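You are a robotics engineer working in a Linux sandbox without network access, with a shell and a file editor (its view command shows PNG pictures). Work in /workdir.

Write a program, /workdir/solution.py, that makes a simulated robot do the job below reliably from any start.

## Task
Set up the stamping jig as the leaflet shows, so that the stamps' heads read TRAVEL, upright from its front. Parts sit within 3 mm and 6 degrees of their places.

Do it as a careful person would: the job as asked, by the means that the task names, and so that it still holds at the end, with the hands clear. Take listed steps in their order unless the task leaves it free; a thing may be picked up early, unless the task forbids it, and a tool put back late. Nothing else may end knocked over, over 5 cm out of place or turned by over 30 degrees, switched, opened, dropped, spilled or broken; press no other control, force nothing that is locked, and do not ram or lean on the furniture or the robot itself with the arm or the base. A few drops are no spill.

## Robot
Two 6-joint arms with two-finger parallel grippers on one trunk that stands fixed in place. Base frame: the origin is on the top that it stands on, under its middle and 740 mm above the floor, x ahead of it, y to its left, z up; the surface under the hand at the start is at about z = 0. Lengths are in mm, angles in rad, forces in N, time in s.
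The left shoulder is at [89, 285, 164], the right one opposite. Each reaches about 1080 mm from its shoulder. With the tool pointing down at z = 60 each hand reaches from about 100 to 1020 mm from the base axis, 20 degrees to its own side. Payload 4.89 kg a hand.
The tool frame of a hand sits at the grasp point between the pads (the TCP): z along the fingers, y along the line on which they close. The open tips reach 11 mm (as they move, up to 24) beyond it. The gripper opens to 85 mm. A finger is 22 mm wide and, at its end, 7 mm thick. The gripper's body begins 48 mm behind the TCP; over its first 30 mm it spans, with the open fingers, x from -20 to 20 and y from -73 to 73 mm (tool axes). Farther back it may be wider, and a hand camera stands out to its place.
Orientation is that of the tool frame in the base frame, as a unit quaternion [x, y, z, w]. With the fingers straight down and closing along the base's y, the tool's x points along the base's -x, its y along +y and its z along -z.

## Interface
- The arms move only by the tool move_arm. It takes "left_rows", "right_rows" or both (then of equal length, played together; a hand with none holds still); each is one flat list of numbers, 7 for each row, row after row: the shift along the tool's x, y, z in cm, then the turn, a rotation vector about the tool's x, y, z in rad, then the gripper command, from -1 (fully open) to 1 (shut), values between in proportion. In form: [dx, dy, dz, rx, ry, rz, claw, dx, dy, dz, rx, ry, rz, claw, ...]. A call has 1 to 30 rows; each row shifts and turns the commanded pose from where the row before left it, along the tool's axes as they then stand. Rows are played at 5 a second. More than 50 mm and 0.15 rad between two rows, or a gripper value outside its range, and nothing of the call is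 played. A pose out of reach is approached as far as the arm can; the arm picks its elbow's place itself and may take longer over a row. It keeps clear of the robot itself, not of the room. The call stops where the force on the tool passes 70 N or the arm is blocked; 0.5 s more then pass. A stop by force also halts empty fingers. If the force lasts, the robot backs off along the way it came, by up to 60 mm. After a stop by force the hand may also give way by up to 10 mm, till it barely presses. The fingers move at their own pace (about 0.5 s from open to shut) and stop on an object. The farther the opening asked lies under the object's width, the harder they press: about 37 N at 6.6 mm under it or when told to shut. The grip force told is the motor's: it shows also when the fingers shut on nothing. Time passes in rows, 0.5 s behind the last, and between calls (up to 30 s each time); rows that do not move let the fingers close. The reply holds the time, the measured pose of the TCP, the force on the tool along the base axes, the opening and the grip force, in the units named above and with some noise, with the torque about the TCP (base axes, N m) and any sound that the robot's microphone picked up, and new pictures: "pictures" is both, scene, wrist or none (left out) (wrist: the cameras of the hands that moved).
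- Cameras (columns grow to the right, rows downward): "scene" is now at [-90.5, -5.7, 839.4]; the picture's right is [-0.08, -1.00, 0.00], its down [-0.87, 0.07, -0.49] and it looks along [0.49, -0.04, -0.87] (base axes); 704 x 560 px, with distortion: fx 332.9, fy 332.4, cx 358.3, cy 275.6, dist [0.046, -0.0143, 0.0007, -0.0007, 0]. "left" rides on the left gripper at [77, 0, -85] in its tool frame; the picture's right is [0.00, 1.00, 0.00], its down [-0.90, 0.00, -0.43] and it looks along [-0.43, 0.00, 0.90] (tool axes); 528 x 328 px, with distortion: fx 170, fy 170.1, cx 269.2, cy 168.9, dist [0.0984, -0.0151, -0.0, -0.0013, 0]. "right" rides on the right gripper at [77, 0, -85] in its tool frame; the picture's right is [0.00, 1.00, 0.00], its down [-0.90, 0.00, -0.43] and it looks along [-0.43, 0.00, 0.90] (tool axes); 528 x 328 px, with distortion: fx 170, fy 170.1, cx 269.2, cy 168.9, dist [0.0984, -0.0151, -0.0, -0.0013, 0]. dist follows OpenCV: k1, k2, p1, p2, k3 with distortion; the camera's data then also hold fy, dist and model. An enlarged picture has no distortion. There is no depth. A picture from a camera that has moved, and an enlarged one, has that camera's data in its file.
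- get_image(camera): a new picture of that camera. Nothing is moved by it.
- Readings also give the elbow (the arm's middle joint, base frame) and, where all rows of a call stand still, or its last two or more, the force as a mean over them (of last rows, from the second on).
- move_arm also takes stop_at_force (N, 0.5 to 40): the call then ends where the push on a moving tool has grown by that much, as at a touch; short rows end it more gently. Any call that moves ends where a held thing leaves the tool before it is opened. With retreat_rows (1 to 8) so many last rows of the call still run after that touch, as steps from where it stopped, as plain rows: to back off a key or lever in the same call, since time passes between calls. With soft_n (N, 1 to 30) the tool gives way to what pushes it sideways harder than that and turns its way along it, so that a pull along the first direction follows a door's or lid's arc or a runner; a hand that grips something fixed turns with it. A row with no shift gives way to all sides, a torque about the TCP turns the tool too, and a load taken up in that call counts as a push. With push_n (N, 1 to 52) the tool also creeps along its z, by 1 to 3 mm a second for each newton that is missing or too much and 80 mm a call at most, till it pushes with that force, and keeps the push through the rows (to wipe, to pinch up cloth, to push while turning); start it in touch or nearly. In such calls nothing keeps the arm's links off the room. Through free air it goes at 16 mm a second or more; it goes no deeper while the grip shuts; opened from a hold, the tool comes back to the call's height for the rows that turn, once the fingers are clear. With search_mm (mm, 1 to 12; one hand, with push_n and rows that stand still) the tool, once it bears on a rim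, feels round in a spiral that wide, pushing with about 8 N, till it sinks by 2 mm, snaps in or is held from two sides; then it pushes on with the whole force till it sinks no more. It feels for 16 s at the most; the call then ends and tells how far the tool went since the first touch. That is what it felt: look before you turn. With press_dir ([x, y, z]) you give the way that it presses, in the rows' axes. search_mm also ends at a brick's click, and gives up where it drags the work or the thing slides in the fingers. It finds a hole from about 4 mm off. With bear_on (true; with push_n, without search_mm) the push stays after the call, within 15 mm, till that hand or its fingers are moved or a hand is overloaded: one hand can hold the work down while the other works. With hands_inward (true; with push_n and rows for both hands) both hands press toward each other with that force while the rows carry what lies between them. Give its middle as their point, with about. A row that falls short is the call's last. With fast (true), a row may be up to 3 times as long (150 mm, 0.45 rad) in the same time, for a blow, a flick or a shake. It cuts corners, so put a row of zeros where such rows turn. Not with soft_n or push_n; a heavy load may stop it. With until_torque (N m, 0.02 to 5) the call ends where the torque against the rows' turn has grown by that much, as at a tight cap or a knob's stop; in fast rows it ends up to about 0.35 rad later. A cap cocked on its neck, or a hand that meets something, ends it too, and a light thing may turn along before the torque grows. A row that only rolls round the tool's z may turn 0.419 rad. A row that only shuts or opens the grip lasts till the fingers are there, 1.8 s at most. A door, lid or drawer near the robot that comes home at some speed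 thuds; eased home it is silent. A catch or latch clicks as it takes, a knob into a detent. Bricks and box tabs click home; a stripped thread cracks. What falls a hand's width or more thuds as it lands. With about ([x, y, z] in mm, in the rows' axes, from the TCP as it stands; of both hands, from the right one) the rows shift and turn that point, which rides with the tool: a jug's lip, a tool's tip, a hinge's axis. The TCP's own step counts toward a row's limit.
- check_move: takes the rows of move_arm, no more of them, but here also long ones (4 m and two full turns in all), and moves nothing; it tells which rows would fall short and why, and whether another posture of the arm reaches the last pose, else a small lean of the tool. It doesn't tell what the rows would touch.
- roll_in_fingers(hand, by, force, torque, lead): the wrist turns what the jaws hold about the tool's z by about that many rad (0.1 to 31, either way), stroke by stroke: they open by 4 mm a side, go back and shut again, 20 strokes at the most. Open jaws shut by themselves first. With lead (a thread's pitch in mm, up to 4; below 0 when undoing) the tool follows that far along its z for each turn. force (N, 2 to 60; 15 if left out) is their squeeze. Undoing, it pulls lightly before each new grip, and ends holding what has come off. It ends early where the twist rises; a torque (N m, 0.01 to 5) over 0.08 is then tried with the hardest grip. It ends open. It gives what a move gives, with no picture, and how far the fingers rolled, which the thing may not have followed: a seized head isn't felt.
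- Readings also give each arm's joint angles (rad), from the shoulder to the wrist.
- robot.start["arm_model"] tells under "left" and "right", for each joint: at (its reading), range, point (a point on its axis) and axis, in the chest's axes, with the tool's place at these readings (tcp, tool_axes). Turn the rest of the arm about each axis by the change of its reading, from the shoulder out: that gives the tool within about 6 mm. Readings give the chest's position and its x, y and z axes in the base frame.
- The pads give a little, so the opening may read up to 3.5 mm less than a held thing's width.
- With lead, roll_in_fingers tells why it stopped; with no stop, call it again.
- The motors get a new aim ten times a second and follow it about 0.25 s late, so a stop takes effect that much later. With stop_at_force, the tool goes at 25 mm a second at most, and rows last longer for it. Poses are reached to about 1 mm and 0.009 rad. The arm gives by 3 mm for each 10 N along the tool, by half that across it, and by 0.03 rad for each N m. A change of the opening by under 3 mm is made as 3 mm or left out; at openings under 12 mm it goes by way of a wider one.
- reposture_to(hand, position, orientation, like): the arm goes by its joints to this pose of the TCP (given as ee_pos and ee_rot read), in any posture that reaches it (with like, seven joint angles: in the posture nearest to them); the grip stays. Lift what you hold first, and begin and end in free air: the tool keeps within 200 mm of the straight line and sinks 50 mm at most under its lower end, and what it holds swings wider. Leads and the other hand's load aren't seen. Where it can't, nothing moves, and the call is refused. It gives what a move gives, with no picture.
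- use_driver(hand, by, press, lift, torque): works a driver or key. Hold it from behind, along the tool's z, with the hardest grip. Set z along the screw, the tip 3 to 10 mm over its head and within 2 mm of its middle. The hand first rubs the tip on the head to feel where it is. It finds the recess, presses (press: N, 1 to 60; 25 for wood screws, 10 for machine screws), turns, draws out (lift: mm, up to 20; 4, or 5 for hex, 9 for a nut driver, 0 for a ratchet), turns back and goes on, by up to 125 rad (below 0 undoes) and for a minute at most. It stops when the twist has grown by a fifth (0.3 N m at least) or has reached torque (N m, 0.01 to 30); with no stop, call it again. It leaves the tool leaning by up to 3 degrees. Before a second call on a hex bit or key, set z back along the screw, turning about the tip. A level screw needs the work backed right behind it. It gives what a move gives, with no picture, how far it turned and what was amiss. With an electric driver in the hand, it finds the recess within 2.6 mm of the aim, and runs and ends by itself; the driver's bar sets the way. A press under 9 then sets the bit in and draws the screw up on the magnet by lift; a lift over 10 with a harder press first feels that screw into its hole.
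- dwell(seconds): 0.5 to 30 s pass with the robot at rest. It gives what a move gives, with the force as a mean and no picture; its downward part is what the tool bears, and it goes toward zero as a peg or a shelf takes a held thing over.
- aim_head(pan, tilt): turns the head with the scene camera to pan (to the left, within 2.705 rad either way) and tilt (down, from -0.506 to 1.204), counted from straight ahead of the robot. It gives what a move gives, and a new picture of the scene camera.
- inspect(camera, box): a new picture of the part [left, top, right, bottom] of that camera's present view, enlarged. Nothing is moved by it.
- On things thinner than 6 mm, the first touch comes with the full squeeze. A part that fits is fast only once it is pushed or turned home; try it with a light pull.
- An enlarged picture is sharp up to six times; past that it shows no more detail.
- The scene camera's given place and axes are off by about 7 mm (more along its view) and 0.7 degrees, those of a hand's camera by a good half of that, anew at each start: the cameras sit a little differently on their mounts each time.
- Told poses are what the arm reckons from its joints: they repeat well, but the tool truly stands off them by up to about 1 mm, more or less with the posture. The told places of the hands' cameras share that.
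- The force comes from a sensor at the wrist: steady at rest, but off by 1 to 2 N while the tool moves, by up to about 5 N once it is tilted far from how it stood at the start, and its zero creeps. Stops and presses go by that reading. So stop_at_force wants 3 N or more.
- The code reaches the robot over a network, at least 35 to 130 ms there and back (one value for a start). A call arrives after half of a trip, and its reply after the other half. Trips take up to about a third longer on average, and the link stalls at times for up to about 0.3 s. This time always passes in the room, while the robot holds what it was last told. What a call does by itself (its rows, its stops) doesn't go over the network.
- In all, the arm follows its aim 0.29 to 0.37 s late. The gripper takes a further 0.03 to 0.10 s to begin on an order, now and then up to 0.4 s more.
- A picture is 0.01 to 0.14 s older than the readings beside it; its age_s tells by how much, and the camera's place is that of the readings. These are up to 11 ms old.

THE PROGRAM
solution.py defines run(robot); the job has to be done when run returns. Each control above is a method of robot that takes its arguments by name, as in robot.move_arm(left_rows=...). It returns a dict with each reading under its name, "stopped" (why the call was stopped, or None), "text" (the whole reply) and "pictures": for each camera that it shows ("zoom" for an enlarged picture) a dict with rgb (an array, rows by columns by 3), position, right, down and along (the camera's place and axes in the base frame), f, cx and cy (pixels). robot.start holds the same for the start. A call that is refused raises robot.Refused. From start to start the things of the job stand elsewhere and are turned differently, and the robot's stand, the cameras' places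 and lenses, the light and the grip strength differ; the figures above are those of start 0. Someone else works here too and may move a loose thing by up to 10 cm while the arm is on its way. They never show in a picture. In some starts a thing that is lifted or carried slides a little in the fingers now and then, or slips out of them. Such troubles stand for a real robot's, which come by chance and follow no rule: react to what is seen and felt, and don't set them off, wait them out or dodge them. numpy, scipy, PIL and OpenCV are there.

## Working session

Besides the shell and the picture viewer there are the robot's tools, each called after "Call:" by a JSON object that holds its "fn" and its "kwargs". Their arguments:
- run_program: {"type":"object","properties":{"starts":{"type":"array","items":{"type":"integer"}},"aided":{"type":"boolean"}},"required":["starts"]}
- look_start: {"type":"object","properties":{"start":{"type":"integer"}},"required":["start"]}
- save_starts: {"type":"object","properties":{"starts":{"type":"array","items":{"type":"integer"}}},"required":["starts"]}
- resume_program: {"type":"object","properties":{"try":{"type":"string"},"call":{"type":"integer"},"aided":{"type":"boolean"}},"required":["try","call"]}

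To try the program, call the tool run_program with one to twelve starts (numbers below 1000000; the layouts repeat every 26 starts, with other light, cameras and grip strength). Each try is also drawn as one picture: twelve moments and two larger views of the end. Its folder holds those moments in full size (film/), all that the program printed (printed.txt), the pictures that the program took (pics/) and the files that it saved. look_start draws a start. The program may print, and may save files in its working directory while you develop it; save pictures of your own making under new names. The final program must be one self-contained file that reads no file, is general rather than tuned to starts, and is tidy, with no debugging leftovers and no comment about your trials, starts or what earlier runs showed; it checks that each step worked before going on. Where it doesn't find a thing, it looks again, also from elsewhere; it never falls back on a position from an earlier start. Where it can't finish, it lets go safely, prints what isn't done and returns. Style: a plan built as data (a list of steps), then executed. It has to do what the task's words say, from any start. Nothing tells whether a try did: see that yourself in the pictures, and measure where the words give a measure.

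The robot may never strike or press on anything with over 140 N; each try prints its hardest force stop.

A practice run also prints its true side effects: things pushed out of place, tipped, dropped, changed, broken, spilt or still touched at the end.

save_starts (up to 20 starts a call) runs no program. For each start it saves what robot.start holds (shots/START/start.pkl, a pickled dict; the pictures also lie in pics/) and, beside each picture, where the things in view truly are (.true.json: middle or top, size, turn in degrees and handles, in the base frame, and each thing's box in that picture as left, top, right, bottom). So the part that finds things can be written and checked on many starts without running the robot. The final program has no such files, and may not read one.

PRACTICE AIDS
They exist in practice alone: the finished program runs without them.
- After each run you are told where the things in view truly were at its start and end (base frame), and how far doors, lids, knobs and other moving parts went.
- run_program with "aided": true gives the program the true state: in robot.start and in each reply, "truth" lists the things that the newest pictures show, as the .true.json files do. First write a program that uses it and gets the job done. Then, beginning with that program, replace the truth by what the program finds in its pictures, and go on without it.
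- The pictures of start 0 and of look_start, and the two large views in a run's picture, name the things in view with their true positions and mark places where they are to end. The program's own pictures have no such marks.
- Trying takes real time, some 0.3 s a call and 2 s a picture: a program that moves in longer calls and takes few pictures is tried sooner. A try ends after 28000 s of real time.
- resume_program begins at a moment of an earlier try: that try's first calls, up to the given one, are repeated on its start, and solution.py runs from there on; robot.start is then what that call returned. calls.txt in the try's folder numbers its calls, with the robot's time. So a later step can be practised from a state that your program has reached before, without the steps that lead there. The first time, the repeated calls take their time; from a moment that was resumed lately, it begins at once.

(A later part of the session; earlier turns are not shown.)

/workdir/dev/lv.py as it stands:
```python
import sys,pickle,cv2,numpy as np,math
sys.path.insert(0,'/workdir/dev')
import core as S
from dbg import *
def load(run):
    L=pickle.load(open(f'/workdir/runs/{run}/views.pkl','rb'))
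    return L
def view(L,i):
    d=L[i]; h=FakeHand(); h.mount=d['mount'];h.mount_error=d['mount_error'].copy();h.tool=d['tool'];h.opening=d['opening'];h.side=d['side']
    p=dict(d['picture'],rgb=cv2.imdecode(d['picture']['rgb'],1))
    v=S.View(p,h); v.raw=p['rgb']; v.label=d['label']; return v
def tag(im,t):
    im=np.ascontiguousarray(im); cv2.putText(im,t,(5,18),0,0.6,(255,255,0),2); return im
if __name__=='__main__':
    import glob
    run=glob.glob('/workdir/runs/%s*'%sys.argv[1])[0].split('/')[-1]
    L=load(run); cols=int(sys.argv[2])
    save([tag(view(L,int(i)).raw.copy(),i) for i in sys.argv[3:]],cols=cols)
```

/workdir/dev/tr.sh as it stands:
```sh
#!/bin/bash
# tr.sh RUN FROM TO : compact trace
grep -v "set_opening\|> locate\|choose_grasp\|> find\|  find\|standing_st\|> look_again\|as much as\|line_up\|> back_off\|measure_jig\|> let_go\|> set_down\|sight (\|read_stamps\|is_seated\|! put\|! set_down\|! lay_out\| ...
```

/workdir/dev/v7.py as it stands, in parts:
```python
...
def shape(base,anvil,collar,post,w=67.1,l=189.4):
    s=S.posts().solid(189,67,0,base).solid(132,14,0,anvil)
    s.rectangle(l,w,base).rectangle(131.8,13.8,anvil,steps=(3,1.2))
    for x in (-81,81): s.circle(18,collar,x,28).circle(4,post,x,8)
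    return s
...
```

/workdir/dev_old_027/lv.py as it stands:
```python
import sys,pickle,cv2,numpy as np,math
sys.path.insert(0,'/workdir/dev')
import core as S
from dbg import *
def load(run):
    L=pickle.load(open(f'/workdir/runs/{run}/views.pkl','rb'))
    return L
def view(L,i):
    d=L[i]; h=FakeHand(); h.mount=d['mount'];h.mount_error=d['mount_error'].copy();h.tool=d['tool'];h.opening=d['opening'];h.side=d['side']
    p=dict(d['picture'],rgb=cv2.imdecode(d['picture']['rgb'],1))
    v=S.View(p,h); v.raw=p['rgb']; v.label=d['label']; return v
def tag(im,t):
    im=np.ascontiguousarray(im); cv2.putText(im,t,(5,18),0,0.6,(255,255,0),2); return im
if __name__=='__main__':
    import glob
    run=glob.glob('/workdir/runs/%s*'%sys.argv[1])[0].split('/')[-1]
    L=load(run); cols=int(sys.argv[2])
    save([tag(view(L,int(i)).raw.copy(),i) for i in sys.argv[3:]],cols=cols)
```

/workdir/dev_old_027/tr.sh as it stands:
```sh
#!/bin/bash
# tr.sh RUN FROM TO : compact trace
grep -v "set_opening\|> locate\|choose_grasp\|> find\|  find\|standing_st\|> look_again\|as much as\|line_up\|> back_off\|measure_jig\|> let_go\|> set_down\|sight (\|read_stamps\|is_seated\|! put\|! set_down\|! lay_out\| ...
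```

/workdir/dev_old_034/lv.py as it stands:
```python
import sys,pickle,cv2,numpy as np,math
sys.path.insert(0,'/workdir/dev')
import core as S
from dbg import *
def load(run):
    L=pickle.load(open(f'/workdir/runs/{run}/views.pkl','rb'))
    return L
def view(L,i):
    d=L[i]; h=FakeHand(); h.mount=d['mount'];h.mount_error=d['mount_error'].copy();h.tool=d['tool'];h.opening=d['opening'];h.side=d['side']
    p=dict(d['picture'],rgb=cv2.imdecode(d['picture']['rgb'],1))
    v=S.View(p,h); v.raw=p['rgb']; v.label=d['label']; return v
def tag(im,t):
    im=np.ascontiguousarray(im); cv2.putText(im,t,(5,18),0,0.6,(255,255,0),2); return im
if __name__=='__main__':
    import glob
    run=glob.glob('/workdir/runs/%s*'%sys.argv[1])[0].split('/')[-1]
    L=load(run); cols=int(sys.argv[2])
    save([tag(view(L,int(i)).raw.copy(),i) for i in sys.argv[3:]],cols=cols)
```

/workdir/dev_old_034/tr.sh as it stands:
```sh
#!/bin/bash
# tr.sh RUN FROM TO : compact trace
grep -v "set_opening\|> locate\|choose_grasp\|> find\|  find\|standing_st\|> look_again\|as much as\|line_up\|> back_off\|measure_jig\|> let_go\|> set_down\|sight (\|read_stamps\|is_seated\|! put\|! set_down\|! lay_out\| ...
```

Call:
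{"fn": "run_program", "kwargs": {"starts": [38,39,40,41,42,43,44,45,46,47,49,50]}}

```text
start 38: the program ran to its end; ended at 520 s after 457 calls; force stops 0; side effects: none; picture: runs/044_start38/film.png
truly, at the start (base frame, mm): stamping jig middle [268.0, -15.0, 31.0], turned -177.0 degrees; long brass tag middle [224.0, -185.0, 20.0], turned -98.0 degrees; stamp guide middle [335.0, -266.0, 16.0], turned -105.0 degrees; letter e stamp middle [230.0, 307.0, 39.0], turned -90.0 degrees; letter a stamp middle [230.0, 231.0, 39.0], turned 0.0 degrees; letter l stamp middle [290.0, 307.0, 39.0], turned -90.0 degrees; letter r stamp middle [290.0, 269.0, 39.0], turned -180.0 degrees; letter v stamp middle [290.0, 231.0, 39.0], turned -90.0 degrees; letter t stamp middle [290.0, 193.0, 39.0], turned -90.0 degrees; copper wire spool middle [575.0, 625.0, 24.0], turned 90.0 degrees; stamping jig leaflet middle [522.0, 81.0, 133.0], turned -93.0 degrees; brass wire spool middle [560.0, 710.0, 24.0], turned 90.0 degrees; jig parts board middle [262.0, -190.0, 10.0], turned -98.0 degrees; duster middle [218.0, 549.0, 23.0], its own corners [[254.0, 573.0, 1.0], [197.0, 632.0, 1.0], [240.0, 638.0, 28.0], [169.0, 469.0, 1.0]], 18% lying open
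truly, at the end (base frame, mm): stamping jig middle [268.0, -15.0, 31.0], turned -177.0 degrees; long brass tag middle [268.0, -15.0, 26.0], turned 3.0 degrees; stamp guide middle [267.0, -15.0, 44.0], turned 3.0 degrees; letter e stamp middle [242.0, -16.0, 62.0], turned -177.0 degrees; letter a stamp middle [276.0, -14.0, 62.0], turned -177.0 degrees; letter l stamp middle [225.0, -17.0, 62.0], turned -177.0 degrees; letter r stamp middle [293.0, -13.0, 62.0], turned -177.0 degrees; letter v stamp middle [259.0, -15.0, 62.0], turned -177.0 degrees; letter t stamp middle [310.0, -13.0, 62.0], turned -177.0 degrees; jig parts board middle [262.0, -190.0, 10.0], turned -98.0 degrees; stamping block middle [550.0, -470.0, 15.0], turned -82.0 degrees
Trying again: the stamp guide does not sit in its place.
Trying again: the right hand met something on its way.
Trying again: the part slipped out of the fingers.
Trying again: the part slipped out of the fingers.
The jig is set up and reads TRAVEL.

start 39: the program ran to its end; ended at 483 s after 404 calls; force stops 0; side effects: none; picture: runs/044_start39/film.png
truly, at the start (base frame, mm): stamping jig middle [275.0, 52.0, 31.0], turned 36.0 degrees; long brass tag middle [222.0, -170.0, 20.0], turned -90.0 degrees; stamp guide middle [296.0, -170.0, 20.0], turned -90.0 degrees; letter e stamp middle [230.0, 357.0, 39.0], turned -90.0 degrees; letter a stamp middle [230.0, 281.0, 39.0], turned 0.0 degrees; letter l stamp middle [290.0, 357.0, 39.0], turned -90.0 degrees; letter r stamp middle [290.0, 319.0, 39.0], turned -180.0 degrees; letter v stamp middle [290.0, 281.0, 39.0], turned -90.0 degrees; letter t stamp middle [290.0, 243.0, 39.0], turned -90.0 degrees; stamping jig leaflet middle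 [501.0, 82.0, 133.0], turned -90.0 degrees; letter k stamp middle [230.0, 319.0, 39.0], turned -90.0 degrees; duster middle [218.0, 599.0, 23.0], its own corners [[254.0, 623.0, 1.0], [197.0, 682.0, 1.0], [240.0, 688.0, 28.0], [169.0, 519.0, 1.0]], 18% lying open; stamp rack middle [260.0, 300.0, 14.0], turned -90.0 degrees; letter f stamp middle [230.0, 243.0, 39.0], turned -90.0 degrees; copper wire spool middle [575.0, 675.0, 24.0], turned 90.0 degrees; jig parts board middle [260.0, -170.0, 10.0], turned -90.0 degrees
truly, at the end (base frame, mm): stamping jig middle [275.0, 52.0, 31.0], turned 36.0 degrees; long brass tag middle [275.0, 52.0, 26.0], turned -144.0 degrees; stamp guide middle [275.0, 51.0, 44.0], turned -144.0 degrees; letter e stamp middle [296.0, 66.0, 62.0], turned 36.0 degrees; letter a stamp middle [268.0, 47.0, 62.0], turned 36.0 degrees; letter l stamp middle [309.0, 76.0, 62.0], turned 36.0 degrees; letter r stamp middle [255.0, 36.0, 62.0], turned 36.0 degrees; letter v stamp middle [282.0, 56.0, 62.0], turned 36.0 degrees; letter t stamp middle [241.0, 26.0, 62.0], turned 36.0 degrees; jig parts board middle [260.0, -170.0, 10.0], turned -90.0 degrees; stamping block middle [550.0, -420.0, 15.0], turned -82.0 degrees; rawhide mallet middle [457.0, -602.0, 19.0], turned -78.0 degrees
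The jig is set up and reads TRAVEL.

start 40: the program ran to its end; ended at 444 s after 396 calls; force stops 0; side effects: none; picture: runs/044_start40/film.png
truly, at the start (base frame, mm): stamping jig middle [310.0, 30.0, 31.0], turned -90.0 degrees; long brass tag middle [284.0, -218.0, 20.0], turned -93.0 degrees; stamp guide middle [384.0, -299.0, 20.0], turned -62.0 degrees; letter e stamp middle [280.0, 307.0, 39.0], turned -90.0 degrees; letter a stamp middle [280.0, 231.0, 39.0], turned 0.0 degrees; letter l stamp middle [340.0, 307.0, 39.0], turned -90.0 degrees; letter r stamp middle [340.0, 269.0, 39.0], turned -180.0 degrees; letter v stamp middle [340.0, 231.0, 39.0], turned -90.0 degrees; letter t stamp middle [340.0, 193.0, 39.0], turned -90.0 degrees; stamping jig leaflet middle [549.0, 96.0, 133.0], turned -99.0 degrees; copper wire spool middle [625.0, 625.0, 24.0], turned 90.0 degrees; letter k stamp middle [280.0, 269.0, 39.0], turned -90.0 degrees; brass wire spool middle [610.0, 710.0, 24.0], turned 90.0 degrees; stamp rack middle [310.0, 250.0, 14.0], turned -90.0 degrees; duster middle [268.0, 549.0, 23.0], its own corners [[304.0, 573.0, 1.0], [247.0, 632.0, 1.0], [290.0, 638.0, 28.0], [219.0, 469.0, 1.0]], 18% lying open; jig parts board middle [322.0, -220.0, 10.0], turned -93.0 degrees
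truly, at the end (base frame, mm): stamping jig middle [310.0, 30.0, 31.0], turned -90.0 degrees; stamp guide middle [310.0, 30.0, 44.0], turned -90.0 degrees; letter e stamp middle [310.0, 5.0, 62.0], turned -90.0 degrees; letter a stamp middle [311.0, 39.0, 62.0], turned -90.0 degrees; letter l stamp middle [310.0, -12.0, 62.0], turned -90.0 degrees; letter r stamp middle [310.0, 56.0, 62.0], turned -90.0 degrees; letter v stamp middle [310.0, 22.0, 62.0], turned -90.0 degrees; letter t stamp middle [310.0, 73.0, 62.0], turned -90.0 degrees; jig parts board middle [322.0, -220.0, 10.0], turned -93.0 degrees; stamping block middle [600.0, -470.0, 15.0], turned -82.0 degrees
The jig is set up and reads TRAVEL.

start 41: the program ran to its end; ended at 469 s after 389 calls; force stops 0; side effects: none; picture: runs/044_start41/film.png
truly, at the start (base frame, mm): stamping jig middle [367.0, 26.0, 31.0], turned 177.0 degrees; long brass tag middle [335.0, -152.0, 20.0], turned -95.0 degrees; stamp guide middle [409.0, -159.0, 20.0], turned -95.0 degrees; letter e stamp middle [330.0, 359.0, 39.0], turned -92.0 degrees; letter a stamp middle [327.0, 283.0, 39.0], turned -2.0 degrees; letter l stamp middle [390.0, 357.0, 39.0], turned -92.0 degrees; letter r stamp middle [389.0, 319.0, 39.0], turned 178.0 degrees; letter v stamp middle [387.0, 281.0, 39.0], turned -92.0 degrees; letter t stamp middle [386.0, 243.0, 39.0], turned -92.0 degrees; stamping jig leaflet middle [595.0, -44.0, 133.0], turned -92.0 degrees; letter k stamp middle [329.0, 321.0, 39.0], turned -92.0 degrees; stamp rack middle [358.0, 301.0, 14.0], turned -92.0 degrees; letter f stamp middle [326.0, 245.0, 39.0], turned -92.0 degrees; jig parts board middle [373.0, -155.0, 10.0],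 turned -95.0 degrees; duster middle [318.0, 599.0, 23.0], its own corners [[354.0, 623.0, 1.0], [297.0, 682.0, 1.0], [340.0, 688.0, 28.0], [269.0, 519.0, 1.0]], 18% lying open; copper wire spool middle [675.0, 675.0, 24.0], turned 90.0 degrees
truly, at the end (base frame, mm): stamping jig middle [367.0, 26.0, 31.0], turned 177.0 degrees; long brass tag middle [367.0, 26.0, 26.0], turned -3.0 degrees; stamp guide middle [366.0, 26.0, 44.0], turned -4.0 degrees; letter e stamp middle [341.0, 27.0, 62.0], turned 177.0 degrees; letter a stamp middle [375.0, 25.0, 62.0], turned 176.0 degrees; letter l stamp middle [324.0, 29.0, 62.0], turned 176.0 degrees; letter r stamp middle [392.0, 24.0, 62.0], turned 176.0 degrees; letter v stamp middle [358.0, 26.0, 62.0], turned 176.0 degrees; letter t stamp middle [409.0, 23.0, 62.0], turned 177.0 degrees; jig parts board middle [373.0, -155.0, 10.0], turned -95.0 degrees; stamping jig leaflet middle [595.0, -44.0, 133.0], turned -92.0 degrees; stamping block middle [650.0, -420.0, 15.0], turned -82.0 degrees
The jig is set up and reads TRAVEL.

start 42: the program ran to its end; ended at 430 s after 377 calls; force stops 0; side effects: none; picture: runs/044_start42/film.png
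truly, at the start (base frame, mm): stamping jig middle [310.0, -20.0, 31.0], turned -90.0 degrees; long brass tag middle [277.0, -260.0, 20.0], turned -112.0 degrees; stamp guide middle [349.0, -328.0, 20.0], turned 68.0 degrees; letter e stamp middle [284.0, 260.0, 39.0], turned -91.0 degrees; letter a stamp middle [283.0, 184.0, 39.0], turned -1.0 degrees; letter l stamp middle [344.0, 259.0, 39.0], turned -91.0 degrees; letter r stamp middle [344.0, 221.0, 39.0], turned 179.0 degrees; letter v stamp middle [343.0, 183.0, 39.0], turned -91.0 degrees; letter t stamp middle [343.0, 145.0, 39.0], turned -91.0 degrees; stamping jig leaflet middle [549.0, -94.0, 133.0], turned -92.0 degrees; letter k stamp middle [284.0, 222.0, 39.0], turned -91.0 degrees; stamp rack middle [314.0, 203.0, 14.0], turned -91.0 degrees; jig parts board middle [312.0, -274.0, 10.0], turned -112.0 degrees; letter f stamp middle [283.0, 146.0, 39.0], turned -91.0 degrees; copper wire spool middle [625.0, 575.0, 24.0], turned 90.0 degrees; duster middle [268.0, 499.0, 23.0], its own corners [[304.0, 523.0, 1.0], [247.0, 582.0, 1.0], [290.0, 588.0, 28.0], [219.0, 419.0, 1.0]], 18% lying open
truly, at the end (base frame, mm): stamping jig middle [310.0, -20.0, 31.0], turned -90.0 degrees; stamp guide middle [310.0, -20.0, 44.0], turned 90.0 degrees; letter e stamp middle [310.0, -45.0, 62.0], turned -90.0 degrees; letter a stamp middle [310.0, -11.0, 62.0], turned -90.0 degrees; letter l stamp middle [309.0, -62.0, 62.0], turned -90.0 degrees; letter r stamp middle [310.0, 6.0, 62.0], turned -90.0 degrees; letter v stamp middle [310.0, -28.0, 62.0], turned -90.0 degrees; letter t stamp middle [310.0, 23.0, 62.0], turned -90.0 degrees; jig parts board middle [312.0, -274.0, 10.0], turned -112.0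 degrees; stamping jig leaflet middle [549.0, -94.0, 133.0], turned -92.0 degrees
The jig is set up and reads TRAVEL.

start 43: the program ran to its end; ended at 416 s after 385 calls; force stops 0; side effects: none; picture: runs/044_start43/film.png
truly, at the start (base frame, mm): stamping jig middle [305.0, 12.0, 31.0], turned -170.0 degrees; stamp guide middle [374.0, -183.0, 20.0], turned -109.0 degrees; letter e stamp middle [280.0, 257.0, 39.0], turned -90.0 degrees; letter a stamp middle [280.0, 181.0, 39.0], turned 0.0 degrees; letter l stamp middle [340.0, 257.0, 39.0], turned -90.0 degrees; letter r stamp middle [340.0, 219.0, 39.0], turned -180.0 degrees; letter v stamp middle [340.0, 181.0, 39.0], turned -90.0 degrees; letter t stamp middle [340.0, 143.0, 39.0], turned -90.0 degrees; stamping jig leaflet middle [541.0, -90.0, 133.0], turned -92.0 degrees; copper wire spool middle [625.0, 575.0, 24.0], turned 90.0 degrees; brass wire spool middle [610.0, 660.0, 24.0], turned 90.0 degrees; duster middle [268.0, 499.0, 23.0], its own corners [[304.0, 523.0, 1.0], [247.0, 582.0, 1.0], [290.0, 588.0, 28.0], [219.0, 419.0, 1.0]], 18% lying open; letter k stamp middle [280.0, 219.0, 39.0], turned -90.0 degrees; stamp rack middle [310.0, 200.0, 14.0], turned -90.0 degrees; jig parts board middle [310.0, -265.0, 10.0], turned -84.0 degrees; letter f stamp middle [280.0, 143.0, 39.0], turned -90.0 degrees
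truly, at the end (base frame, mm): stamping jig middle [305.0, 12.0, 31.0], turned -170.0 degrees; long brass tag middle [304.0, 12.0, 26.0], turned 10.0 degrees; stamp guide middle [304.0, 12.0, 44.0], turned -170.0 degrees; letter e stamp middle [279.0, 8.0, 62.0], turned -169.0 degrees; letter a stamp middle [313.0, 14.0, 62.0], turned -169.0 degrees; letter l stamp middle [263.0, 5.0, 62.0], turned -170.0 degrees; letter r stamp middle [329.0, 17.0, 62.0], turned -170.0 degrees; letter v stamp middle [296.0, 11.0, 62.0], turned -170.0 degrees; letter t stamp middle [346.0, 20.0, 62.0], turned -170.0 degrees; jig parts board middle [310.0, -265.0, 10.0], turned -84.0 degrees; stamping jig leaflet middle [541.0, -90.0, 133.0], turned -92.0 degrees
The jig is set up and reads TRAVEL.

start 44: the program ran to its end; ended at 442 s after 372 calls; force stops 0; side effects: none; picture: runs/044_start44/film.png
truly, at the start (base frame, mm): stamping jig middle [254.0, 70.0, 31.0], turned -17.0 degrees; long brass tag middle [223.0, -223.0, 20.0], turned -82.0 degrees; stamp guide middle [285.0, -258.0, 20.0], turned 98.0 degrees; letter a stamp middle [230.0, 231.0, 39.0], turned 0.0 degrees; letter l stamp middle [290.0, 307.0, 39.0], turned -90.0 degrees; letter r stamp middle [290.0, 269.0, 39.0], turned -180.0 degrees; letter v stamp middle [290.0, 231.0, 39.0], turned -90.0 degrees; letter t stamp middle [290.0, 193.0, 39.0], turned -90.0 degrees; stamping jig leaflet middle [486.0, -23.0, 133.0], turned -92.0 degrees; copper wire spool middle [575.0, 625.0, 24.0], turned 90.0 degrees; brass wire spool middle [560.0, 710.0, 24.0], turned 90.0 degrees; jig parts board middle [261.0, -218.0, 10.0], turned -82.0 degrees; duster middle [218.0, 549.0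, 23.0], its own corners [[254.0, 573.0, 1.0], [197.0, 632.0, 1.0], [240.0, 638.0, 28.0], [169.0, 469.0, 1.0]], 18% lying open
truly, at the end (base frame, mm): stamping jig middle [254.0, 70.0, 31.0], turned -17.0 degrees; long brass tag middle [255.0, 70.0, 26.0], turned -17.0 degrees; stamp guide middle [254.0, 70.0, 44.0], turned 163.0 degrees; letter e stamp middle [279.0, 63.0, 62.0], turned -17.0 degrees; letter a stamp middle [246.0, 73.0, 62.0], turned -17.0 degrees; letter l stamp middle [295.0, 57.0, 62.0], turned -17.0 degrees; letter r stamp middle [230.0, 78.0, 62.0], turned -17.0 degrees; letter v stamp middle [263.0, 68.0, 62.0], turned -17.0 degrees; letter t stamp middle [214.0, 83.0, 62.0], turned -17.0 degrees; jig parts board middle [261.0, -218.0, 10.0], turned -82.0 degrees; stamping jig leaflet middle [486.0, -23.0, 133.0], turned -92.0 degrees; stamping block middle [550.0, -470.0, 15.0], turned -82.0 degrees
The jig is set up and reads TRAVEL.

start 45: the program ran to its end; ended at 435 s after 381 calls; force stops 0; side effects: none; picture: runs/044_start45/film.png
truly, at the start (base frame, mm): stamping jig middle [365.0, 149.0, 31.0], turned -143.0 degrees; long brass tag middle [341.0, -90.0, 20.0], turned -98.0 degrees; stamp guide middle [414.0, -100.0, 20.0], turned -98.0 degrees; letter e stamp middle [330.0, 407.0, 39.0], turned -90.0 degrees; letter a stamp middle [330.0, 331.0, 39.0], turned 0.0 degrees; letter l stamp middle [390.0, 407.0, 39.0], turned -90.0 degrees; letter r stamp middle [390.0, 369.0, 39.0], turned -180.0 degrees; letter v stamp middle [390.0, 331.0, 39.0], turned -90.0 degrees; letter t stamp middle [390.0, 293.0, 39.0], turned -90.0 degrees; duster middle [318.0, 649.0, 23.0], its own corners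 [[354.0, 673.0, 1.0], [297.0, 732.0, 1.0], [340.0, 738.0, 28.0], [269.0, 569.0, 1.0]], 18% lying open; copper wire spool middle [675.0, 725.0, 24.0], turned 90.0 degrees; stamping jig leaflet middle [616.0, 98.0, 133.0], turned -86.0 degrees; jig parts board middle [378.0, -95.0, 10.0], turned -98.0 degrees; letter k stamp middle [330.0, 369.0, 39.0], turned -90.0 degrees; stamp rack middle [360.0, 350.0, 14.0], turned -90.0 degrees; brass wire spool middle [660.0, 810.0, 24.0], turned 90.0 degrees
truly, at the end (base frame, mm): stamping jig middle [365.0, 149.0, 31.0], turned -143.0 degrees; long brass tag middle [365.0, 150.0, 26.0], turned -143.0 degrees; stamp guide middle [365.0, 150.0, 44.0], turned -143.0 degrees; letter e stamp middle [345.0, 135.0, 62.0], turned -143.0 degrees; letter a stamp middle [371.0, 155.0, 62.0], turned -143.0 degrees; letter l stamp middle [331.0, 124.0, 62.0], turned -143.0 degrees; letter r stamp middle [385.0, 165.0, 62.0], turned -143.0 degrees; letter v stamp middle [358.0, 145.0, 62.0], turned -142.0 degrees; letter t stamp middle [399.0, 175.0, 62.0], turned -143.0 degrees; jig parts board middle [379.0, -95.0, 10.0], turned -98.0 degrees; stamping block middle [650.0, -370.0, 15.0], turned -82.0 degrees
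The jig is set up and reads TRAVEL.

start 46: the program ran to its end; ended at 422 s after 373 calls; force stops 0; side effects: none; picture: runs/044_start46/film.png
truly, at the start (base frame, mm): stamping jig middle [291.0, 60.0, 31.0], turned 142.0 degrees; long brass tag middle [284.0, -199.0, 20.0], turned -84.0 degrees; stamp guide middle [358.0, -192.0, 20.0], turned -84.0 degrees; letter e stamp middle [280.0, 307.0, 39.0], turned -90.0 degrees; letter a stamp middle [280.0, 231.0, 39.0], turned 0.0 degrees; letter l stamp middle [340.0, 307.0, 39.0], turned -90.0 degrees; letter r stamp middle [340.0, 269.0, 39.0], turned -180.0 degrees; letter v stamp middle [340.0, 231.0, 39.0], turned -90.0 degrees; letter t stamp middle [340.0, 193.0, 39.0], turned -90.0 degrees; stamping jig leaflet middle [541.0, 85.0, 133.0], turned -83.0 degrees; letter k stamp middle [280.0, 269.0, 39.0], turned -90.0 degrees; stamp rack middle [310.0, 250.0, 14.0], turned -90.0 degrees; copper wire spool middle [625.0, 625.0, 24.0], turned 90.0 degrees; jig parts board middle [322.0, -195.0, 10.0], turned -84.0 degrees; letter f stamp middle [280.0, 193.0, 39.0], turned -90.0 degrees; duster middle [268.0, 550.0, 23.0], its own corners [[304.0, 573.0, 1.0], [247.0, 632.0, 1.0], [290.0, 638.0, 28.0], [219.0, 469.0, 1.0]], 18% lying open
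truly, at the end (base frame, mm): stamping jig middle [291.0, 60.0, 31.0], turned 142.0 degrees; long brass tag middle [292.0, 60.0, 26.0], turned -38.0 degrees; stamp guide middle [291.0, 60.0, 44.0], turned -38.0 degrees; letter e stamp middle [271.0, 76.0, 62.0], turned 142.0 degrees; letter a stamp middle [298.0, 55.0, 62.0], turned 142.0 degrees; letter l stamp middle [258.0, 87.0, 62.0], turned 142.0 degrees; letter r stamp middle [311.0, 45.0, 62.0], turned 142.0 degrees; letter v stamp middle [285.0, 66.0, 62.0], turned 142.0 degrees; letter t stamp middle [325.0, 34.0, 62.0], turned 142.0 degrees; jig parts board middle [322.0, -195.0, 10.0], turned -84.0 degrees; stamping block middle [600.0, -470.0, 15.0], turned -82.0 degrees
The jig is set up and reads TRAVEL.

start 47: the program ran to its end; ended at 462 s after 393 calls; force stops 0; side effects: none; picture: runs/044_start47/film.png
truly, at the start (base frame, mm): stamping jig middle [298.0, 64.0, 31.0], turned -17.0 degrees; long brass tag middle [290.0, -224.0, 20.0], turned -85.0 degrees; stamp guide middle [381.0, -172.0, 20.0], turned -110.0 degrees; letter e stamp middle [280.0, 307.0, 39.0], turned -90.0 degrees; letter a stamp middle [280.0, 231.0, 39.0], turned 0.0 degrees; letter l stamp middle [340.0, 307.0, 39.0], turned -90.0 degrees; letter r stamp middle [340.0, 269.0, 39.0], turned -180.0 degrees; letter v stamp middle [340.0, 231.0, 39.0], turned -90.0 degrees; letter t stamp middle [340.0, 193.0, 39.0], turned -90.0 degrees; stamping jig leaflet middle [574.0, 33.0, 133.0], turned -90.0 degrees; copper wire spool middle [625.0, 625.0, 24.0], turned 90.0 degrees; brass wire spool middle [610.0, 710.0, 24.0], turned 90.0 degrees; duster middle [268.0, 549.0, 23.0], its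 own corners [[304.0, 573.0, 1.0], [247.0, 632.0, 1.0], [290.0, 638.0, 28.0], [219.0, 469.0, 1.0]], 18% lying open; letter k stamp middle [280.0, 269.0, 39.0], turned -90.0 degrees; stamp rack middle [310.0, 250.0, 14.0], turned -90.0 degrees; letter f stamp middle [280.0, 193.0, 39.0], turned -90.0 degrees
truly, at the end (base frame, mm): stamping jig middle [298.0, 64.0, 31.0], turned -17.0 degrees; long brass tag middle [298.0, 64.0, 26.0], turned -17.0 degrees; stamp guide middle [298.0, 64.0, 44.0], turned -17.0 degrees; letter e stamp middle [323.0, 56.0, 62.0], turned -17.0 degrees; letter a stamp middle [290.0, 66.0, 62.0], turned -17.0 degrees; letter l stamp middle [339.0, 51.0, 62.0], turned -17.0 degrees; letter r stamp middle [274.0, 71.0, 62.0], turned -17.0 degrees; letter v stamp middle [307.0, 61.0, 62.0], turned -17.0 degrees; letter t stamp middle [258.0, 76.0, 62.0], turned -17.0 degrees; jig parts board middle [328.0, -221.0, 10.0], turned -85.0 degrees; stamping block middle [600.0, -470.0, 15.0], turned -82.0 degrees
Trying again: the part slipped out of the fingers.
The jig is set up and reads TRAVEL.

start 49: the program ran to its end; ended at 428 s after 375 calls; force stops 0; side effects: none; picture: runs/044_start49/film.png
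truly, at the start (base frame, mm): stamping jig middle [255.0, 8.0, 31.0], turned 143.0 degrees; long brass tag middle [227.0, -215.0, 20.0], turned -95.0 degrees; stamp guide middle [320.0, -258.0, 20.0], turned -60.0 degrees; letter e stamp middle [230.0, 307.0, 39.0], turned -90.0 degrees; letter a stamp middle [230.0, 231.0, 39.0], turned 0.0 degrees; letter l stamp middle [290.0, 307.0, 39.0], turned -90.0 degrees; letter r stamp middle [290.0, 269.0, 39.0], turned -180.0 degrees; letter v stamp middle [290.0, 231.0, 39.0], turned -90.0 degrees; letter t stamp middle [290.0, 193.0, 39.0], turned -90.0 degrees; stamping jig leaflet middle [522.0, 39.0, 133.0], turned -91.0 degrees; copper wire spool middle [575.0, 625.0, 24.0], turned 90.0 degrees; brass wire spool middle [560.0, 710.0, 24.0], turned 90.0 degrees; jig parts board middle [265.0, -218.0, 10.0], turned -95.0 degrees
truly, at the end (base frame, mm): stamping jig middle [255.0, 8.0, 31.0], turned 143.0 degrees; long brass tag middle [255.0, 7.0, 26.0], turned -36.0 degrees; stamp guide middle [254.0, 8.0, 44.0], turned -37.0 degrees; letter e stamp middle [234.0, 23.0, 62.0], turned 143.0 degrees; letter a stamp middle [262.0, 3.0, 62.0], turned 143.0 degrees; letter l stamp middle [220.0, 33.0, 62.0], turned 144.0 degrees; letter r stamp middle [275.0, -7.0, 62.0], turned 143.0 degrees; letter v stamp middle [248.0, 13.0, 62.0], turned 143.0 degrees; letter t stamp middle [288.0, -17.0, 62.0], turned 143.0 degrees; jig parts board middle [265.0, -218.0, 10.0], turned -95.0 degrees; stamping block middle [550.0, -470.0, 15.0], turned -82.0 degrees; stamping jig leaflet middle [522.0, 39.0, 133.0], turned -91.0 degrees
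The jig is set up and reads TRAVEL.

start 50: the program ran to its end; ended at 444 s after 361 calls; force stops 0; side effects: none; picture: runs/044_start50/film.png
truly, at the start (base frame, mm): stamping jig middle [251.0, 145.0, 31.0], turned 61.0 degrees; long brass tag middle [237.0, -119.0, 20.0], turned -93.0 degrees; stamp guide middle [327.0, -78.0, 20.0], turned -86.0 degrees; letter e stamp middle [230.0, 407.0, 39.0], turned -90.0 degrees; letter a stamp middle [230.0, 331.0, 39.0], turned 0.0 degrees; letter l stamp middle [290.0, 407.0, 39.0], turned -90.0 degrees; letter r stamp middle [290.0, 369.0, 39.0], turned -180.0 degrees; letter v stamp middle [290.0, 331.0, 39.0], turned -90.0 degrees; letter t stamp middle [290.0, 293.0, 39.0], turned -90.0 degrees; stamping jig leaflet middle [507.0, 158.0, 133.0], turned -85.0 degrees; copper wire spool middle [575.0, 725.0, 24.0], turned 90.0 degrees; jig parts board middle [275.0, -121.0, 10.0], turned -93.0 degrees; brass wire spool middle [560.0, 810.0, 24.0], turned 90.0 degrees; letter f stamp middle [230.0, 293.0, 39.0], turned -90.0 degrees
truly, at the end (base frame, mm): stamping jig middle [251.0, 145.0, 31.0], turned 61.0 degrees; long brass tag middle [251.0, 145.0, 26.0], turned -119.0 degrees; stamp guide middle [251.0, 145.0, 44.0], turned -120.0 degrees; letter e stamp middle [264.0, 167.0, 62.0], turned 60.0 degrees; letter a stamp middle [247.0, 138.0, 62.0], turned 60.0 degrees; letter l stamp middle [272.0, 182.0, 62.0], turned 60.0 degrees; letter r stamp middle [238.0, 124.0, 62.0], turned 60.0 degrees; letter v stamp middle [255.0, 153.0, 62.0], turned 60.0 degrees; letter t stamp middle [230.0, 109.0, 62.0], turned 60.0 degrees; jig parts board middle [275.0, -121.0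, 10.0], turned -93.0 degrees; stamping block middle [550.0, -370.0, 15.0], turned -82.0 degrees; rawhide mallet middle [457.0, -552.0, 19.0], turned -78.0 degrees
The jig is set up and reads TRAVEL.
```

```bash
cd /workdir; python3 dev/sumr.py 044_start38 | cut -c1-900; dev/tr.sh 044_start38 95 215 190
```

```text
== 044_start38
 f.90 f.91 f.99 f.84 f.89 f.99 f.94 cal s=0.93 [ 2.4070e-01 -1.3807e+00 -8.9494e+00 -9.0000e-04 -6.2000e-03 -1.1000e-03] front  1 ((-0.77, -0.79), (1.47, 1.42))
46.4 tag: f.00 f.92 v38.1/1 g(0.91)[-0.1 -0.8 -20.1 p-0.6] J0.96/214 v46.7/0 v46.7/0 T44.0/0
101.9 guide: f.88 f.97 v32.8/1 g(0.91)[-0.5 -0.7 -27.5 p1.1] J0.90/91 v85.5/2 v65.2/1 T62.0/1 f.86 <<! pick the right hand met something on its way>> f.92
193.3 T: v77.5/0 <<STOPPED stopped in row 4 (right hand): the held thing left the tool; the commanded pose is now the m>> <<! put the part slipped out of the fingers>> v78.0/0 <<STOPPED stopped in row 4 (right hand): the held thing left the tool; the commanded pose is now the m>> v77.4/1 g(0.93)[3.6 -0.5 -73.5 p-0.6] J0.88/323 v124.1/1 v102.6/0 T99.4/2
289.1 R: v77.4/1 g(0.89)[3.0 -0.7 -73.5 p-0.3] J0.95/287 v123.7/0 v104.0/1 T100.8/1
328.0 A: v78.7/1 g(0.87)[4.0 -0.8 -74.9 p-0.4] J0.96/256 v124.1/0 v105.4/1 T101.1/1
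382.3 V: v78.2/1 g(0.87)[4.3 -0.9 -74.1 p-0.1] J0.96/219 v124.7/0 v103.7/1 T100.6/2
430.2 E: v78.4/1 g(0.86)[3.2 -0.8 -74.6 p-0.5] J0.94/183 v124.9/1 v104.7/1 T100.8/1
470.5 L: v77.0/1 g(0.92)[3.6 -0.5 -73.2 p-0.0] J0.97/137 v123.7/0 v101.8/0 T99.5/1 f.94
 96.7 sink (9.59, 1.00, 6) -> True [267.6 -16.2 44.0 | -177.1 0.3 0.0] F=[0.2 0.2 0.6]
 101.9 refine ((v31, v32)) -> Fit[268.2 -15.4 24.8 | -177.2 0.0 -0.0] s=0.99 n=254 
 101.9 > install (stamp guide)
 109.5 settle_on ((v34, v35), stamp guide) -> Fit[330.6 -266.1 7.0 | 74.7 0.1 32.5] s=0.88 n=421 
 109.5 > look_from_aside (stamp guide28.0[330.6 -266.1 7.0 | 74.7 0.1 32.5](v34, v35))
 113.7 refine ((v34, v35, v36, v37)) -> Fit[330.2 -265.9 7.7 | 74.7 0.1 32.5] s=0.88 n=799 
 113.7 refine ((v36, v37)) -> Fit[330.2 -265.9 7.8 | 74.7 0.1 32.5] s=0.90 n=380 
 113.7 look_again -> stamp guide28.0[330.2 -265.9 7.7 | 74.7 0.1 32.5](v34, v35, v36, v37) 
 113.7 look_from_aside -> stamp guide28.0[330.2 -265.9 7.7 | 74.7 0.1 32.5](v34, v35, v36, v37) 
 118.1 settle_on ((v38, v39), stamp guide) -> Fit[330.6 -265.8 7.1 | 74.8 -0.4 32.5] s=0.97 n=347 
 118.1 locate -> stamp guide28.0[330.6 -265.8 7.1 | 74.8 -0.4 32.5](v38, v39) 
 118.1 > pick (stamp guide, stamp guide28.0[330.6 -265.8 7.1 | 74.8 -0.4 32.5](v38, v39), )
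 128.1 refine ((v38, v39, v40, v41)) -> Fit[330.6 -265.9 7.6 | 74.6 0.1 31.6] s=0.89 n=696 
 128.1 refine ((v40, v41)) -> Fit[330.6 -265.8 7.6 | 74.6 0.1 31.6] s=0.88 n=348 
 128.1 look_again -> stamp guide28.0[330.6 -265.9 7.6 | 74.6 0.1 31.6](v38, v39, v40, v41) 
 134.7 sink (29.16, 4.00, 6) -> False [342.2 -268.6 32.8 | 74.7 0.2 20.6] F=[ 0.9 -0.6 -1.6]
 137.3 > put (stamp guide)
 143.6 refine ((v42, v43)) -> Fit[266.9 20.5 85.4 | -177.2 1.1 0.0] s=0.91 n=258 
 143.6 refine ((v42, v43)) -> Fit[266.9 20.5 85.4 | -177.2 1.1 0.0] s=0.90 n=258 
 143.6 refine ((v42, v43)) -> Fit[266.9 20.5 85.4 | -177.3 1.1 0.0] s=0.90 n=258 
 143.6 refine ((v42, v43)) -> Fit[266.9 20.5 85.4 | -177.2 1.1 0.0] s=0.90 n=258 
 143.6 refine ((v42, v43)) -> Fit[267.6 20.5 84.0 | -177.2 3.3 0.0] s=0.75 n=265 
 143.6 measure_grip () -> None [-0.5 -0.7 -27.5 | -0.3 1.1 0.1]
 143.6 refine ((v44, v45)) -> Fit[268.3 -15.5 -0.0 | -177.0 0.0 -0.0] s=0.90 n=91 
 150.6 sink (8.38, 1.00, 11) -> False [267.9 -16.2 85.5 | -176.7 -1.0 -0.0] F=[ 2. -0.4 -1.8]
 153.5 sink (21.08, 2.00, 9) -> False [267.9 -16.2 65.2 | -176.9 -1.0 -0.0] F=[ 1. 0.1 -2.4]
 155.4 sink (11.78, 1.00, 6) -> True [267.9 -16.3 62.0 | -176.9 -0.8 -0.2] F=[ 1.3 0.1 -2.6]
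 160.6 refine ((v46, v47)) -> Fit[268.2 -15.4 34.2 | -177.1 0.1 -0.0] s=0.70 n=303 
 166.3 settle_on ((v48, v49), stamp guide) -> Fit[270.7 -12.9 4.4 | -176.6 2.0 -17.2] s=0.86 n=110 
 166.3 locate -> stamp guide28.0[270.7 -12.9 4.4 | -176.6 2.0 -17.2](v48, v49) 
 166.3 > is_upside_down (stamp guide28.0[270.7 -12.9 4.4 | -176.6 2.0 -17.2](v48, v49))
 166.3 shows_bevels ((v48, v49)) -> True 
 166.3 is_upside_down -> False 
 177.7 > pick (stamp guide, stamp guide28.0[270.7 -12.9 4.4 | -176.6 2.0 -17.2](v48, v49), )
 186.2 ! pick the right hand met something on its way
 193.3 settle_on ((v52, v53), stamp guide) -> Fit[268.2 -15.3 33.8 | -177.1 0.3 -0.4] s=0.92 n=317 
 193.3 locate -> stamp guide28.0[268.2 -15.3 33.8 | -177.1 0.3 -0.4](v52, v53) 
 193.3 > is_upside_down (stamp guide28.0[268.2 -15.3 33.8 | -177.1 0.3 -0.4](v52, v53))
 193.3 shows_bevels ((v52, v53)) -> True 
 193.3 is_upside_down -> False 
 193.3 refine ((v54, v55)) -> Fit[268.1 -15.4 33.9 | -177.1 0.1 -0.0] s=0.90 n=300 
 193.3 > install (stamp T)
 198.7 > pick (stamp T, stamp12.0[289.9 192.3 4.0 | -90.1 -0.0 -0.0](), )
 208.6 refine ((v58)) -> Fit[290.0 192.6 3.8 | -90.1 -0.1 0.0] s=1.00 n=44 
 212.9 sink (30.24, 4.00, 6) -> False [290.3 188.8 77.5 | 89.8 -0.0 -0.1] F=[ 0.1 0.4 -0.1]
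```

```bash
cd /workdir; python3 dev/lv.py 044_start38 2 46 47 48 49; python3 -c "
import cv2;a=cv2.imread('/tmp/a.png');print(a.shape);cv2.imwrite('/tmp/a.png',cv2.resize(a,None,fx=min(1,1200/a.shape[1]),fy=min(1,1200/a.shape[1]),interpolation=cv2.INTER_AREA))"; for d in runs/04[34]_*; do grep -A1 "> is_seated (\(stamp guide\|brass\)" $d/trace.txt | grep -o "s=[0-9.]* n=[0-9]*" | tr '\n' ' '; echo; done | paste - - - ; sed -n '/^def jig_kind/,$p;/^GUIDE =/,/^STAMP =/p;/^TAG =/,/^GUIDE =/p' dev/p2_things.py
```

```text
(656, 1056, 3)
s=0.99 n=254 s=0.92 n=305 	s=1.00 n=254 s=0.94 n=305 	s=0.99 n=216 s=0.95 n=302 
s=1.00 n=254 s=0.95 n=302 	s=1.00 n=254 s=0.93 n=299 	s=0.96 n=256 s=0.89 n=302 
s=0.99 n=254 s=0.94 n=300 	s=1.00 n=256 s=0.92 n=300 	s=0.98 n=199 s=0.91 n=305 
s=0.96 n=256 s=0.88 n=304 	s=0.98 n=254 s=0.94 n=302 	s=1.00 n=254 s=0.95 n=305 
s=0.99 n=254 s=0.70 n=303 s=0.90 n=300 	s=1.00 n=256 s=0.94 n=301 	s=0.95 n=214 s=0.92 n=304 
s=1.00 n=256 s=0.92 n=306 	s=1.00 n=254 s=0.92 n=299 	s=0.99 n=254 s=0.89 n=303 
s=0.97 n=254 s=0.92 n=299 	s=0.96 n=254 s=0.95 n=301 	s=0.98 n=254 s=0.96 n=303 
s=1.00 n=254 s=0.96 n=302 	s=0.99 n=254 s=0.90 n=303 	s=0.99 n=256 s=0.92 n=303 
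TAG = Kind("brass tag", TAG_SIZE, tag_shape(), like_brass, ANY_WAY,
           (*level(19, 10, 0, ANVIL_TOP + 3), *sloping(15, 0.1), *sloping(6, 0.1), *sloping(30, 0.3)),
           tip_level=-4.5, grip_places=(0, 22, -22, 40, -40))
GUIDE = Kind("stamp guide", GUIDE_SIZE, guide_shape(), like_blue, ANY_WAY,
GUIDE = Kind("stamp guide", GUIDE_SIZE, guide_shape(), like_blue, ANY_WAY,
             (*level(10), *sloping(7, 0.08), *level(0, 19), *sloping(6, 0, 0.3), *sloping(6, 0, 0.6),
              *level(COLLAR_TOP, POST_TOP - 5), *sloping(25, 0.25)),
             tip_level=5, grip_places=(0, 25, -25, 45, -45))
UPTURNED_GUIDE = replace(GUIDE)
TIPPED_GUIDE = Kind("stamp guide", (190.0, 20.0, 28.0), tipped_guide_shape(), like_blue, ANY_WAY,
                    (*level(0, 10), *sloping(7, 0.08), *sloping(4, 0, 0.45), *level(20), *sloping(25, 0.25)),
                    tip_level=19, grip_places=(0, 25, -25, 45, -45))
# The pads are wider than a slot: gripping off-centre keeps them clear of the stamp set before.
STAMP = Kind("stamp", STAMP_SIZE, stamp_shape(), None, ANY_WAY, tip_level=50, grip_places=(4,))
def jig_kind(fitted):
    """The jig as it looks with these parts in it. Once the guide is on, the guide stands for it."""
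    guided = any(part.kind is GUIDE for part in fitted)
    shape = stand().join(GUIDE.shape, flat(0, 0, COLLAR_TOP)) if guided else jig_shape()
    for part in fitted:
        if part.kind is not GUIDE:
            length, width, height = part.kind.size
            x, _, z = part.seat[:3, 3]
            shape.solid(length + 2, width + 2, z - 1, z + height, x)
    if guided:
        return Kind("jig", (*GUIDE_SIZE[:2], COLLAR_TOP + GUIDE_SIZE[2]), shape, like_blue)
    return Kind("jig", JIG_SIZE, shape, like_steel)


def box_corners(where, size, margin=0.0, span=(-0.5, 0.5)):
    """The corners of a thing's box, or of the part of it between two shares of its length."""
    length, width, height = size
    return carry(where, [(x, y, z) for x in (span[0] * length - margin, span[1] * length + margin)
                         for y in (-width / 2 - margin, width / 2 + margin) for z in (0, height)])
```

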